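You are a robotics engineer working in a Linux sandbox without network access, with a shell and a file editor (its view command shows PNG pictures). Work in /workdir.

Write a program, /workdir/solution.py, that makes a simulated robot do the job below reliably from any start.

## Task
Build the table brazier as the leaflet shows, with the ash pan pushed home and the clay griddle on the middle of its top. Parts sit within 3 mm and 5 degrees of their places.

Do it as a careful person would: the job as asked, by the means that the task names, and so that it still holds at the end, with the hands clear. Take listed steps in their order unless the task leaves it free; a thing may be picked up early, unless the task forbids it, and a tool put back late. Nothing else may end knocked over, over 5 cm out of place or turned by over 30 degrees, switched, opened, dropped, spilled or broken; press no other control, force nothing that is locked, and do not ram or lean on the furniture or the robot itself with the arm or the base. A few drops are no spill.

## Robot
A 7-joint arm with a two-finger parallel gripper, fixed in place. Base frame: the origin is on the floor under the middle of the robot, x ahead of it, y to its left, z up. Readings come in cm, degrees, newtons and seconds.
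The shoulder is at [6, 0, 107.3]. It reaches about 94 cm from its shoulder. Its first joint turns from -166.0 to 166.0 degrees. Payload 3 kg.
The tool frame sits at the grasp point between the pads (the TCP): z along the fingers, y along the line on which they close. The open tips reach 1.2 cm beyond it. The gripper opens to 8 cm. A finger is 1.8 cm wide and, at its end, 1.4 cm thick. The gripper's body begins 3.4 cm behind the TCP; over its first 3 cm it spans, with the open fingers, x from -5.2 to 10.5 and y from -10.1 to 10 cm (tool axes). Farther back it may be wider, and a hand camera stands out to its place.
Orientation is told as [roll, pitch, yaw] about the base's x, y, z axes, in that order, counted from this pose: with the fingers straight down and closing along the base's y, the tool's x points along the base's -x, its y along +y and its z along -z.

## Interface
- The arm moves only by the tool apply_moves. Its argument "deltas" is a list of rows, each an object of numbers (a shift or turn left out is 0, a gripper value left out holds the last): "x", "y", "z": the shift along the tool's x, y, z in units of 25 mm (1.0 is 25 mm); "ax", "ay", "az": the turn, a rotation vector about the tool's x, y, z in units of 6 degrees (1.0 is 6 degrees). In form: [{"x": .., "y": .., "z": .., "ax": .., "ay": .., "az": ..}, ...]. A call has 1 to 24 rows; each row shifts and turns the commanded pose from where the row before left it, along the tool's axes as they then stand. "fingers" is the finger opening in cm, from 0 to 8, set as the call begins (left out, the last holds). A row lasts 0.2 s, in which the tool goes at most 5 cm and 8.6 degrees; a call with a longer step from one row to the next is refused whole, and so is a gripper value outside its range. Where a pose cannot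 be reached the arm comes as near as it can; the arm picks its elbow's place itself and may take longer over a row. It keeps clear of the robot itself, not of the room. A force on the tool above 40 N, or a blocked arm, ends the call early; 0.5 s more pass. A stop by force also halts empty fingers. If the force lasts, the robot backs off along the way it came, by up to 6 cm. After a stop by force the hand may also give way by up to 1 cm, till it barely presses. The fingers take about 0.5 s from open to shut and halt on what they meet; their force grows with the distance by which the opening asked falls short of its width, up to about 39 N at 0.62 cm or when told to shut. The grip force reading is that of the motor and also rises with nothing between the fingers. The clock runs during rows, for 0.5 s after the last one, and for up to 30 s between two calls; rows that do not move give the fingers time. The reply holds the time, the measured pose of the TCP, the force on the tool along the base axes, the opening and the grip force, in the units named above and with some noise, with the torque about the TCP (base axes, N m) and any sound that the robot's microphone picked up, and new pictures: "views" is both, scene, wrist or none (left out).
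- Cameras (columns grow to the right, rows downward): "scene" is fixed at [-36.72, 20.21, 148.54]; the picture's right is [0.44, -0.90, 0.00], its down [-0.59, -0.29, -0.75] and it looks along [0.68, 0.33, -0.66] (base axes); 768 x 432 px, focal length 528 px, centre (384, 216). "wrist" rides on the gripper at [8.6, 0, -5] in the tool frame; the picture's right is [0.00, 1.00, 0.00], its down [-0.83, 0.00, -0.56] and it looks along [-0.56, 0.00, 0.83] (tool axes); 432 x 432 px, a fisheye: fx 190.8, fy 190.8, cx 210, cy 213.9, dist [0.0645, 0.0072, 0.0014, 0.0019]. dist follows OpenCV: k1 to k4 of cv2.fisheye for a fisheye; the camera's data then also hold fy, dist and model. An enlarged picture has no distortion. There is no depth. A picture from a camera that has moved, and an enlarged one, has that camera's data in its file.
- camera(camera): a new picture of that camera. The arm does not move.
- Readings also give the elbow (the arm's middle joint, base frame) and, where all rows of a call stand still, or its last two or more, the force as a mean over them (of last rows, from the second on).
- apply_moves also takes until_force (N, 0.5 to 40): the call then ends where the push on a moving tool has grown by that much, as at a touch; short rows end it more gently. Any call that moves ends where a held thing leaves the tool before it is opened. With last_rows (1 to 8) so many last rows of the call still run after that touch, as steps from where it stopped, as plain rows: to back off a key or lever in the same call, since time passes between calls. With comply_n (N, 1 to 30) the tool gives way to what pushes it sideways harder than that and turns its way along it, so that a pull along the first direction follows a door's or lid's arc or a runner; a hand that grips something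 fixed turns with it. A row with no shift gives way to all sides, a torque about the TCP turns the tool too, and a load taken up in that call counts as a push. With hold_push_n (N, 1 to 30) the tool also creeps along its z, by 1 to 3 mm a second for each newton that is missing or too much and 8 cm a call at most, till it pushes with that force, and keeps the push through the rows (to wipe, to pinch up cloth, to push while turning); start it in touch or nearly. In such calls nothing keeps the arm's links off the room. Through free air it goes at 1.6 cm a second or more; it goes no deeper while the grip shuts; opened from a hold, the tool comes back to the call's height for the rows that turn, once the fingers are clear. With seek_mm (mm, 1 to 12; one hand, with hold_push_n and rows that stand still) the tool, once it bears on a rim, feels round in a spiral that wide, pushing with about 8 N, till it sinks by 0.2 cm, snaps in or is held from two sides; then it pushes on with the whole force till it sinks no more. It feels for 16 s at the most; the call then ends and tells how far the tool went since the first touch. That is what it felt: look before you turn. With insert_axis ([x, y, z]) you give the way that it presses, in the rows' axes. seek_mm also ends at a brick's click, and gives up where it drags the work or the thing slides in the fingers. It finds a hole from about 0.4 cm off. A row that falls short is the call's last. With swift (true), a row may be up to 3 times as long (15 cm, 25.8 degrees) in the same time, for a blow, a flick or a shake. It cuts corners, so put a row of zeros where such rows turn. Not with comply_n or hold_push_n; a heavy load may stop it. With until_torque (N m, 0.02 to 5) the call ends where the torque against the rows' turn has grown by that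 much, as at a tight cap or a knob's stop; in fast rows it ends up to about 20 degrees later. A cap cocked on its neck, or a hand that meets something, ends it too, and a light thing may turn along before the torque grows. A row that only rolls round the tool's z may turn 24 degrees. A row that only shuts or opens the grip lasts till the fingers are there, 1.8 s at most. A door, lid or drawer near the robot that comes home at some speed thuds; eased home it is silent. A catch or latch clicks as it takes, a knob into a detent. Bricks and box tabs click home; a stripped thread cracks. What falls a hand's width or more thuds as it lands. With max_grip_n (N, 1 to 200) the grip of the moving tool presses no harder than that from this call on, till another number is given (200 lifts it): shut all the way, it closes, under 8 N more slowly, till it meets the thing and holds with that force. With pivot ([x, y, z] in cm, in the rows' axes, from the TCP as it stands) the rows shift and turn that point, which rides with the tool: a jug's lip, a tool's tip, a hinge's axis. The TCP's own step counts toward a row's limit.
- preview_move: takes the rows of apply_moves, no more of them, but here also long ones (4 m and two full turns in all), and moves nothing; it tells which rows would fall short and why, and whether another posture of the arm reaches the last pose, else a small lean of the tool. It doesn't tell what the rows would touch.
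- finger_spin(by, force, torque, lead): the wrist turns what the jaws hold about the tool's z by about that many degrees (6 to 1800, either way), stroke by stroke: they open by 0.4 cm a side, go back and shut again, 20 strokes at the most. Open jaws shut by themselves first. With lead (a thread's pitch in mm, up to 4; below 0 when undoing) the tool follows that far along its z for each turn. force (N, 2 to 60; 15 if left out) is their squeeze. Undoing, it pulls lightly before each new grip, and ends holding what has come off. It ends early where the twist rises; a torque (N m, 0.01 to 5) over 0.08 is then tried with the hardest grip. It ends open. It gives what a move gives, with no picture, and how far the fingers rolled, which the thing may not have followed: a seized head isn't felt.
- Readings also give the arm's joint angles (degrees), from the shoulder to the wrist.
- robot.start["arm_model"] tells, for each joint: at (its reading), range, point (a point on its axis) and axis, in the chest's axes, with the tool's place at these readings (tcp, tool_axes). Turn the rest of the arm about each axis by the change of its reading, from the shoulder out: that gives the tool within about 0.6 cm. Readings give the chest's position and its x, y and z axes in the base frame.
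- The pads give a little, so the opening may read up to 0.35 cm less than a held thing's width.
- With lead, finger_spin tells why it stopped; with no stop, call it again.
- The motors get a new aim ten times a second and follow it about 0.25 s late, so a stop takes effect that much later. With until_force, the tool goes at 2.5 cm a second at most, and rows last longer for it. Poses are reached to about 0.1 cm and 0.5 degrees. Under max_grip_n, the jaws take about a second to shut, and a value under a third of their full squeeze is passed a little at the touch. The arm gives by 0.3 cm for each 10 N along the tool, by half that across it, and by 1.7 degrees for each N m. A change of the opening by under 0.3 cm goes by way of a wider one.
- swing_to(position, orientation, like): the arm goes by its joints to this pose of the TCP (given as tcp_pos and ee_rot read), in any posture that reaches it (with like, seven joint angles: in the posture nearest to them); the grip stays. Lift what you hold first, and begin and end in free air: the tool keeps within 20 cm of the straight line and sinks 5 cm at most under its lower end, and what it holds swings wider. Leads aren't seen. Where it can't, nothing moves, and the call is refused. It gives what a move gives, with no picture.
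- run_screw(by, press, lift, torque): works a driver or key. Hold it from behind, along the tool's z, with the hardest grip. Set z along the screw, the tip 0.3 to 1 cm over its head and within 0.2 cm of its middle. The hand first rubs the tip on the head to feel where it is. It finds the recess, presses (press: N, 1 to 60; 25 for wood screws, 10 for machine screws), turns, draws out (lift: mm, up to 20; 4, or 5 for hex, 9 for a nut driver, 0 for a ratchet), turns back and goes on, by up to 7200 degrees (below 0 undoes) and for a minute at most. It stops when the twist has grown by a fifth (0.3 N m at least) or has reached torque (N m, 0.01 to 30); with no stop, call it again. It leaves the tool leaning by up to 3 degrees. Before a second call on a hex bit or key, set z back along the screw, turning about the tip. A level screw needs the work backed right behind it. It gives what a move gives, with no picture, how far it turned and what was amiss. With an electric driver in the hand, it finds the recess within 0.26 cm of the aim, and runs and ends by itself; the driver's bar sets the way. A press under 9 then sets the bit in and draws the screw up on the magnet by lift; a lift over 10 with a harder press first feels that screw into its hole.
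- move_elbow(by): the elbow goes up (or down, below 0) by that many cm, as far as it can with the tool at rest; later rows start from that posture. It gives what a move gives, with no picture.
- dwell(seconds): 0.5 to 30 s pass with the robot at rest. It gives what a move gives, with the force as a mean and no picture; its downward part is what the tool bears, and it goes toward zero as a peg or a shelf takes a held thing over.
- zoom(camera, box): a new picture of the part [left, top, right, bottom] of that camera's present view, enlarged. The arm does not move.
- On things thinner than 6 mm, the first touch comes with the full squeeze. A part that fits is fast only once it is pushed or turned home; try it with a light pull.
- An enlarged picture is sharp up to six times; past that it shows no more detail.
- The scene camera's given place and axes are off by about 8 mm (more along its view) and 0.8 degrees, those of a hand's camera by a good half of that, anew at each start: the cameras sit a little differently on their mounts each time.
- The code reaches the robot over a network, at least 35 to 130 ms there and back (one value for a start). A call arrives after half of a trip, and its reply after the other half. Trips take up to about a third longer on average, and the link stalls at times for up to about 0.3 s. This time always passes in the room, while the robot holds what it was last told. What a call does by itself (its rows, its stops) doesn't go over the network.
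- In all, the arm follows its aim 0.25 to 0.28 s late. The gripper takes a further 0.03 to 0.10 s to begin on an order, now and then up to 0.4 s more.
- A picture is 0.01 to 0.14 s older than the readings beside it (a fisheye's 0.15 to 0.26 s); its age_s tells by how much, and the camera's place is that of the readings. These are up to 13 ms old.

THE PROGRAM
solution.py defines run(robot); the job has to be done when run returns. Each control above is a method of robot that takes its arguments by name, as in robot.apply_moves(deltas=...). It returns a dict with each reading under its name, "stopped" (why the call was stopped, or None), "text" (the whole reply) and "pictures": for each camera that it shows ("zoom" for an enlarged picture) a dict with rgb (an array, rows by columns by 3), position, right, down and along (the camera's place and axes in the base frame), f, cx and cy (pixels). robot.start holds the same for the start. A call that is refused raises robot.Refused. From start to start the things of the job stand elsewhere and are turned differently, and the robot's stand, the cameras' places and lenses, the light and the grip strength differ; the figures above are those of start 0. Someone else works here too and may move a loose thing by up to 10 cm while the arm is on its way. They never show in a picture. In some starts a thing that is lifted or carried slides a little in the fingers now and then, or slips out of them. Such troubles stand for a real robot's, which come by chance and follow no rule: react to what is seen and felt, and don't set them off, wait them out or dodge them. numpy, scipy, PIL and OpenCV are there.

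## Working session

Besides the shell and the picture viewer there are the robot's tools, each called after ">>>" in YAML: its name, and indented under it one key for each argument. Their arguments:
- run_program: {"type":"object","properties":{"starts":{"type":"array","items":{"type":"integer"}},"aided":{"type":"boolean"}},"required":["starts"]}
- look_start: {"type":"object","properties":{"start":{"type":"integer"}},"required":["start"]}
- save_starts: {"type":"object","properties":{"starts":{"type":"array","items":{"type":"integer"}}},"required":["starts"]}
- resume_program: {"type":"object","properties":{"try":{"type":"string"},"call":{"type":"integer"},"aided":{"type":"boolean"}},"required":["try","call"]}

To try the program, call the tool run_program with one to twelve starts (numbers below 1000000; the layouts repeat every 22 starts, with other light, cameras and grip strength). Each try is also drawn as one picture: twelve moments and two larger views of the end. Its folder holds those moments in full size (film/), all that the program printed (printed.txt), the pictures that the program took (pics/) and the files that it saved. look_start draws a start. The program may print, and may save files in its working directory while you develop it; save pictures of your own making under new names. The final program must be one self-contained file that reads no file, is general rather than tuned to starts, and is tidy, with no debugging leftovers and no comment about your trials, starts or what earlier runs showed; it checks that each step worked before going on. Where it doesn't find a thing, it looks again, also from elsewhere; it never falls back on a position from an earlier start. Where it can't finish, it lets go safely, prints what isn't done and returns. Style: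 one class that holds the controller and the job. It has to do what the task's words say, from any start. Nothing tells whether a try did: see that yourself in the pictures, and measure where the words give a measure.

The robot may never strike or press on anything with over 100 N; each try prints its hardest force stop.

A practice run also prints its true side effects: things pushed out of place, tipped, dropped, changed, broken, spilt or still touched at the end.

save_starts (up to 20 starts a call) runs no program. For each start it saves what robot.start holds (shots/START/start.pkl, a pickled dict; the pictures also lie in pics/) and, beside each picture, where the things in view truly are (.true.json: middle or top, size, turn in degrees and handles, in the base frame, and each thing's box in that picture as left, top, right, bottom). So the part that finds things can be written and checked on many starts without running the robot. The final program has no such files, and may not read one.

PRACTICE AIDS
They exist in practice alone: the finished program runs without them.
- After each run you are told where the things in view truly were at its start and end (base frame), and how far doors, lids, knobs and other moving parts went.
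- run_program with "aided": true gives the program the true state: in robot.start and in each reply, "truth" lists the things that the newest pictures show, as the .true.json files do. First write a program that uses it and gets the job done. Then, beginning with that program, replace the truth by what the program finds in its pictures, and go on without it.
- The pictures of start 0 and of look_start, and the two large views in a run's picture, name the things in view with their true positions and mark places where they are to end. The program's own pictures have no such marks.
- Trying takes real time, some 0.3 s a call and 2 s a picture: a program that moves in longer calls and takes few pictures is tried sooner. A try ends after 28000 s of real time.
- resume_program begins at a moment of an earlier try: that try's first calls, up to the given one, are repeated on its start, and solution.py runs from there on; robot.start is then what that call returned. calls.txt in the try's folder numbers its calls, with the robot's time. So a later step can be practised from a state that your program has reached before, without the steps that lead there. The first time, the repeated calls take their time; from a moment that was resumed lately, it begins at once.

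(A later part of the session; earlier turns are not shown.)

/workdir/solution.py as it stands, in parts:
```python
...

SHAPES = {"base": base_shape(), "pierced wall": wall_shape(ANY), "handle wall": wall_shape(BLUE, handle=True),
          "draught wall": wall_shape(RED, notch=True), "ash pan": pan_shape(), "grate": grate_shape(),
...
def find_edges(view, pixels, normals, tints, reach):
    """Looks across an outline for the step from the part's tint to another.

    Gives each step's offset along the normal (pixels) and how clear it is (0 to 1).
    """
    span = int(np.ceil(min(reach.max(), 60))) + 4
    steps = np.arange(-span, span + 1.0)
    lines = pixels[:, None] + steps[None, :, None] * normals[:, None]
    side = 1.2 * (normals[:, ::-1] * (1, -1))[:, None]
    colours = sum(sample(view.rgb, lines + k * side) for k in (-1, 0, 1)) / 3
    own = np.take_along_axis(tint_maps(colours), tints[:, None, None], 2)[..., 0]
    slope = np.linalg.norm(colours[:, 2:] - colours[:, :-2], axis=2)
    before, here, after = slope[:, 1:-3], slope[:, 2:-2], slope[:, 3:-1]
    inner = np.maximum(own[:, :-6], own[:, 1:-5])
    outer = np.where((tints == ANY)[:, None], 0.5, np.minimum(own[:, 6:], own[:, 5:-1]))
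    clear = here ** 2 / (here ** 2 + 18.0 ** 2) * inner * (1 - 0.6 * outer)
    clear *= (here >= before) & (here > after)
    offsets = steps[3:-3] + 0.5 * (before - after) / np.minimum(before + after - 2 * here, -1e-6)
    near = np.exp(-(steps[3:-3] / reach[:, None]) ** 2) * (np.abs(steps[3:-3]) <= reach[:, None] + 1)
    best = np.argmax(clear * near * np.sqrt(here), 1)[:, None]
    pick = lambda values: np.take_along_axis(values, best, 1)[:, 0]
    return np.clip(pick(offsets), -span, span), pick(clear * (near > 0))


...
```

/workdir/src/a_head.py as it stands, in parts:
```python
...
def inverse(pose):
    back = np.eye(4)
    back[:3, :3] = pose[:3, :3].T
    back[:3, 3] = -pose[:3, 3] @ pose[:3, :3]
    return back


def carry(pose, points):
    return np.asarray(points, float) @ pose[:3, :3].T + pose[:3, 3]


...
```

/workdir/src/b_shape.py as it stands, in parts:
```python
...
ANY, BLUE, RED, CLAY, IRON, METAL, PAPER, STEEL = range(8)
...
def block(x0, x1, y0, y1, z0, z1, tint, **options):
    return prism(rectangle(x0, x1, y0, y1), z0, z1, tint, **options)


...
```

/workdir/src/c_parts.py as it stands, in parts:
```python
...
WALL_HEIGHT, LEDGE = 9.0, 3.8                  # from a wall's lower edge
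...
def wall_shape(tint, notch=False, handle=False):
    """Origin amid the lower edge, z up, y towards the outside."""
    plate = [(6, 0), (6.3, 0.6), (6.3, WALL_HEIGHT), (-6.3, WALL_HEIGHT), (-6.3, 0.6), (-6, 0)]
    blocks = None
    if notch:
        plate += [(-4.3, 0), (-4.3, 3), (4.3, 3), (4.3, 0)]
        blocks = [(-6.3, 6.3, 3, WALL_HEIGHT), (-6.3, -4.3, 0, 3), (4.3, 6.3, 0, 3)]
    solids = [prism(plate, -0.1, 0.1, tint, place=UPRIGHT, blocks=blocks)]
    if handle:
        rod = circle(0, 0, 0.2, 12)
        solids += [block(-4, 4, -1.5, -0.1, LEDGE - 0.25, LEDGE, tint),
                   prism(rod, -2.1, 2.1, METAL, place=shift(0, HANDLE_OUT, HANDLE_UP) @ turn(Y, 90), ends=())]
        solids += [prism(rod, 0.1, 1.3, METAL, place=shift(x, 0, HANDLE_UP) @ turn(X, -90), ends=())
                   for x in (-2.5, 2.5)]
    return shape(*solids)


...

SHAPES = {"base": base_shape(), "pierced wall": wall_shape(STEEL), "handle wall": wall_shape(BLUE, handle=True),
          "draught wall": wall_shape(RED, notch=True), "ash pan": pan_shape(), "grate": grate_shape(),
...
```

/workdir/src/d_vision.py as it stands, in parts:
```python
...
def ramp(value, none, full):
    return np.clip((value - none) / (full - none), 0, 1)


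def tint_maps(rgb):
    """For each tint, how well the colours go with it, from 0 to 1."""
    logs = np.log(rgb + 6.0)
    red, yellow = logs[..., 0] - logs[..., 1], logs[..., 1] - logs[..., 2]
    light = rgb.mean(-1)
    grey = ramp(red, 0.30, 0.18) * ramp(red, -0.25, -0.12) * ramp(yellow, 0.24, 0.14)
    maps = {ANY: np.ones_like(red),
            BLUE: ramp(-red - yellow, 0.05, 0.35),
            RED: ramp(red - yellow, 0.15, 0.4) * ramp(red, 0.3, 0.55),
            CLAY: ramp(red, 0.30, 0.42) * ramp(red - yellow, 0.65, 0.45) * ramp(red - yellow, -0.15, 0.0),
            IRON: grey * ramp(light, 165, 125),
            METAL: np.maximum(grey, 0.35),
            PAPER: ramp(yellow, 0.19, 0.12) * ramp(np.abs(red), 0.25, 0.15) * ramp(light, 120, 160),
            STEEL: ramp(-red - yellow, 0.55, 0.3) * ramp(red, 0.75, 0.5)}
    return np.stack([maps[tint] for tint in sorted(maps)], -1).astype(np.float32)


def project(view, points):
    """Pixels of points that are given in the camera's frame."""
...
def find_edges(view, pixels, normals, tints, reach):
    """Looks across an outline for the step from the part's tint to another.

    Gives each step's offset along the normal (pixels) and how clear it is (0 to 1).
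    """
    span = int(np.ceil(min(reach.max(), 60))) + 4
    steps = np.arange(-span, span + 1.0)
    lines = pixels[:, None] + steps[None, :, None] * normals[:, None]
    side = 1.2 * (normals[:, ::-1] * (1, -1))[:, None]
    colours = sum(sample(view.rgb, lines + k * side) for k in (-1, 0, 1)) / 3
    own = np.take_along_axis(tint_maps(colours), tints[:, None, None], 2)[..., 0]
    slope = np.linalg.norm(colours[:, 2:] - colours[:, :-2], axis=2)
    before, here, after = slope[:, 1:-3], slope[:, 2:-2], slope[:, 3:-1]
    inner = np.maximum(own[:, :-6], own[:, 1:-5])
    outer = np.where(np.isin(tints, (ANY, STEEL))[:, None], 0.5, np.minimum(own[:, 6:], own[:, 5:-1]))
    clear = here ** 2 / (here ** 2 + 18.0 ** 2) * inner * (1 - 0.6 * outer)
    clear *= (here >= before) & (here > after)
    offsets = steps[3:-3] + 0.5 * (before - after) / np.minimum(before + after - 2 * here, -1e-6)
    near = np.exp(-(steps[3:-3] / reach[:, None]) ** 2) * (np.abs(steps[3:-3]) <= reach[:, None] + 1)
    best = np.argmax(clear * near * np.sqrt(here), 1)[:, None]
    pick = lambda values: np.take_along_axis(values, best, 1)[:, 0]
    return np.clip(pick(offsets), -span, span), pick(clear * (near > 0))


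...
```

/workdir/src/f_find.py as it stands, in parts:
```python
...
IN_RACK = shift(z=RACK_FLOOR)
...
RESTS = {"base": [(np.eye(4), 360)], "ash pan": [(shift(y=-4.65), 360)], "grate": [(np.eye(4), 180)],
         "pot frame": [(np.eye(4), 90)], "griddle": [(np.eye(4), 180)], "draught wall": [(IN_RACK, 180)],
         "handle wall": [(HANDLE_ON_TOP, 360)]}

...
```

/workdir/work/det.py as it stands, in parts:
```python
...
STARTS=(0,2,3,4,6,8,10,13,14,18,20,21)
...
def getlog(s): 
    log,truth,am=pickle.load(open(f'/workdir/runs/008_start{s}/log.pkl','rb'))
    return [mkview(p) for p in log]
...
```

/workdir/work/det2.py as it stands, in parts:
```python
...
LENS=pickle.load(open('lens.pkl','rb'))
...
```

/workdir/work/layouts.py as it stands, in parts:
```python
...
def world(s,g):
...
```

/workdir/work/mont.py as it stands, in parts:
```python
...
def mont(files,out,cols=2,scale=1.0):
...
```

```bash
cd /workdir/work; cat > t1.py <<'E'
from det2 import *
ims=[]
for s in STARTS:
  V=getlog(s);W,k=layouts.world(s,g)
  for i in(-1,-3):
    v=V[i];v.camera=v.nominal@LENS[s][1]
    c=project(v,carry(inverse(v.camera)@k['pierced wall'].pose,(0,0,6))).astype(int)
    im=np.pad(v.raw,((100,100),(100,100),(0,0)))[c[1]+15:c[1]+185,c[0]+15:c[0]+185,::-1]
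    ims.append(cv2.resize(im,None,fx=1.6,fy=1.6,interpolation=cv2.INTER_CUBIC))
mont(ims,'m1.png',6)
E
python3 t1.py; ls ../runs/00[4-7]*/pics | grep -c png
```

```text
116
```

View /workdir/work/m1.png

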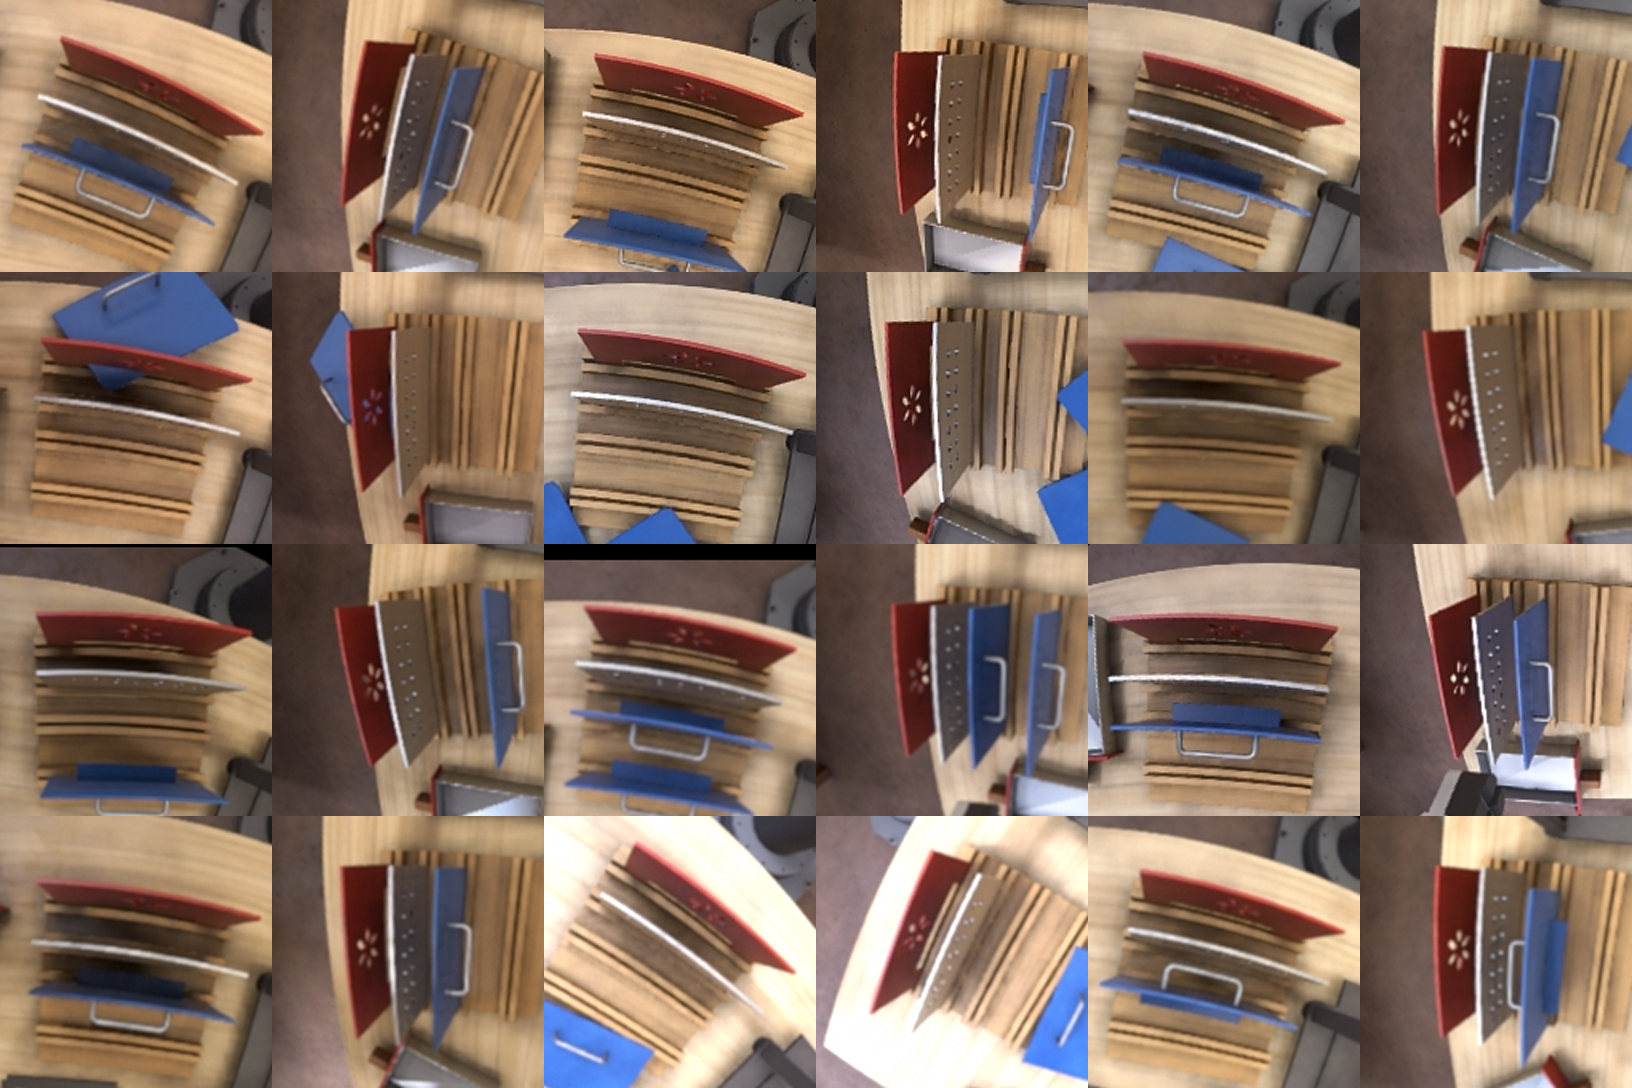

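```bash
cd /workdir/work; python3 - <<'E'
p='../src/d_vision.py';s=open(p).read()
s=s.replace("STEEL: ramp(-red - yellow, 0.55, 0.3) * ramp(red, 0.75, 0.5)}","SHINE: ramp(np.abs(yellow), 0.24, 0.14) * ramp(red, 0.25, 0.15) * ramp(light, 105, 150)}")
s=s.replace("np.isin(tints, (ANY, STEEL))","(tints == ANY)")
s=s.replace("inner = np.maximum(own[:, :-6], own[:, 1:-5])","inner = np.max([own[:, :-6], own[:, 1:-5], own[:, 2:-4] * (tints == SHINE)[:, None]], 0)")
open(p,'w').write(s)
p='../src/b_shape.py';s=open(p).read()
s=s.replace("STEEL","SHINE")
open(p,'w').write(s)
p='../src/c_parts.py';s=open(p).read()
s=s.replace("wall_shape(STEEL)","wall_shape(ANY)")
s=s.replace('''    if handle:
''','''    if tint == ANY:
        solids.append(block(-6.3, 6.3, -0.1, 0.1, WALL_HEIGHT + 0.002, WALL_HEIGHT + 0.004, SHINE))
    if handle:
''')
s=s.replace('''"""Origin amid the lower edge, z up, y towards the outside."""''','''"""Origin amid the lower edge, z up, y towards the outside. Bare steel mirrors, so its top edge shines."""''')
open(p,'w').write(s)
p='../src/f_find.py';s=open(p).read()
s=s.replace('''"draught wall": [(IN_RACK, 180)],
         ''','''"draught wall": [(IN_RACK, 180)],
         "pierced wall": [(IN_RACK, 180)], ''')
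open(p,'w').write(s)
E
export OMP_NUM_THREADS=1; python3 det2.py 0 2 3 4 6 8 > o1.txt 2>&1 & python3 det2.py 10 13 14 18 20 21 > o2.txt 2>&1; wait; cat o1.txt o2.txt | cut -d'|' -f7-8
```

```text
 pierc 0.61/0.77 (0.3,2) | rack 0.72/1.00 (0.2,0) 
 pierc 0.78/1.00 (0.3,3) | rack 0.79/1.00 (0.1,1) 
 pierc 0.86/0.99 (53.9,73) !!! | rack 0.68/1.00 (0.1,0) 
 pierc 0.88/1.00 (69.2,74) !!! | rack 0.72/1.00 (0.1,0) 
 pierc 0.71/0.78 (0.2,3) | rack 0.81/1.00 (0.1,0) 
 pierc 0.83/0.88 (54.7,81) !!! | rack 0.76/1.00 (0.2,0) 
 pierc 0.84/0.99 (60.9,87) !!! | rack 0.67/1.00 (0.3,0) 
 pierc 0.55/1.00 (0.4,3) | rack 0.55/1.00 (0.2,1) 
 pierc 0.75/0.97 (0.2,2) | rack 0.71/1.00 (0.1,0) 
 pierc 0.92/1.00 (60.5,80) !!! | rack 0.68/1.00 (0.2,0) 
 pierc 0.62/1.00 (0.4,3) | rack 0.80/1.00 (0.2,0) 
 pierc 0.92/1.00 (68.0,76) !!! | rack 0.50/1.00 (1.5,180) !!! 
```

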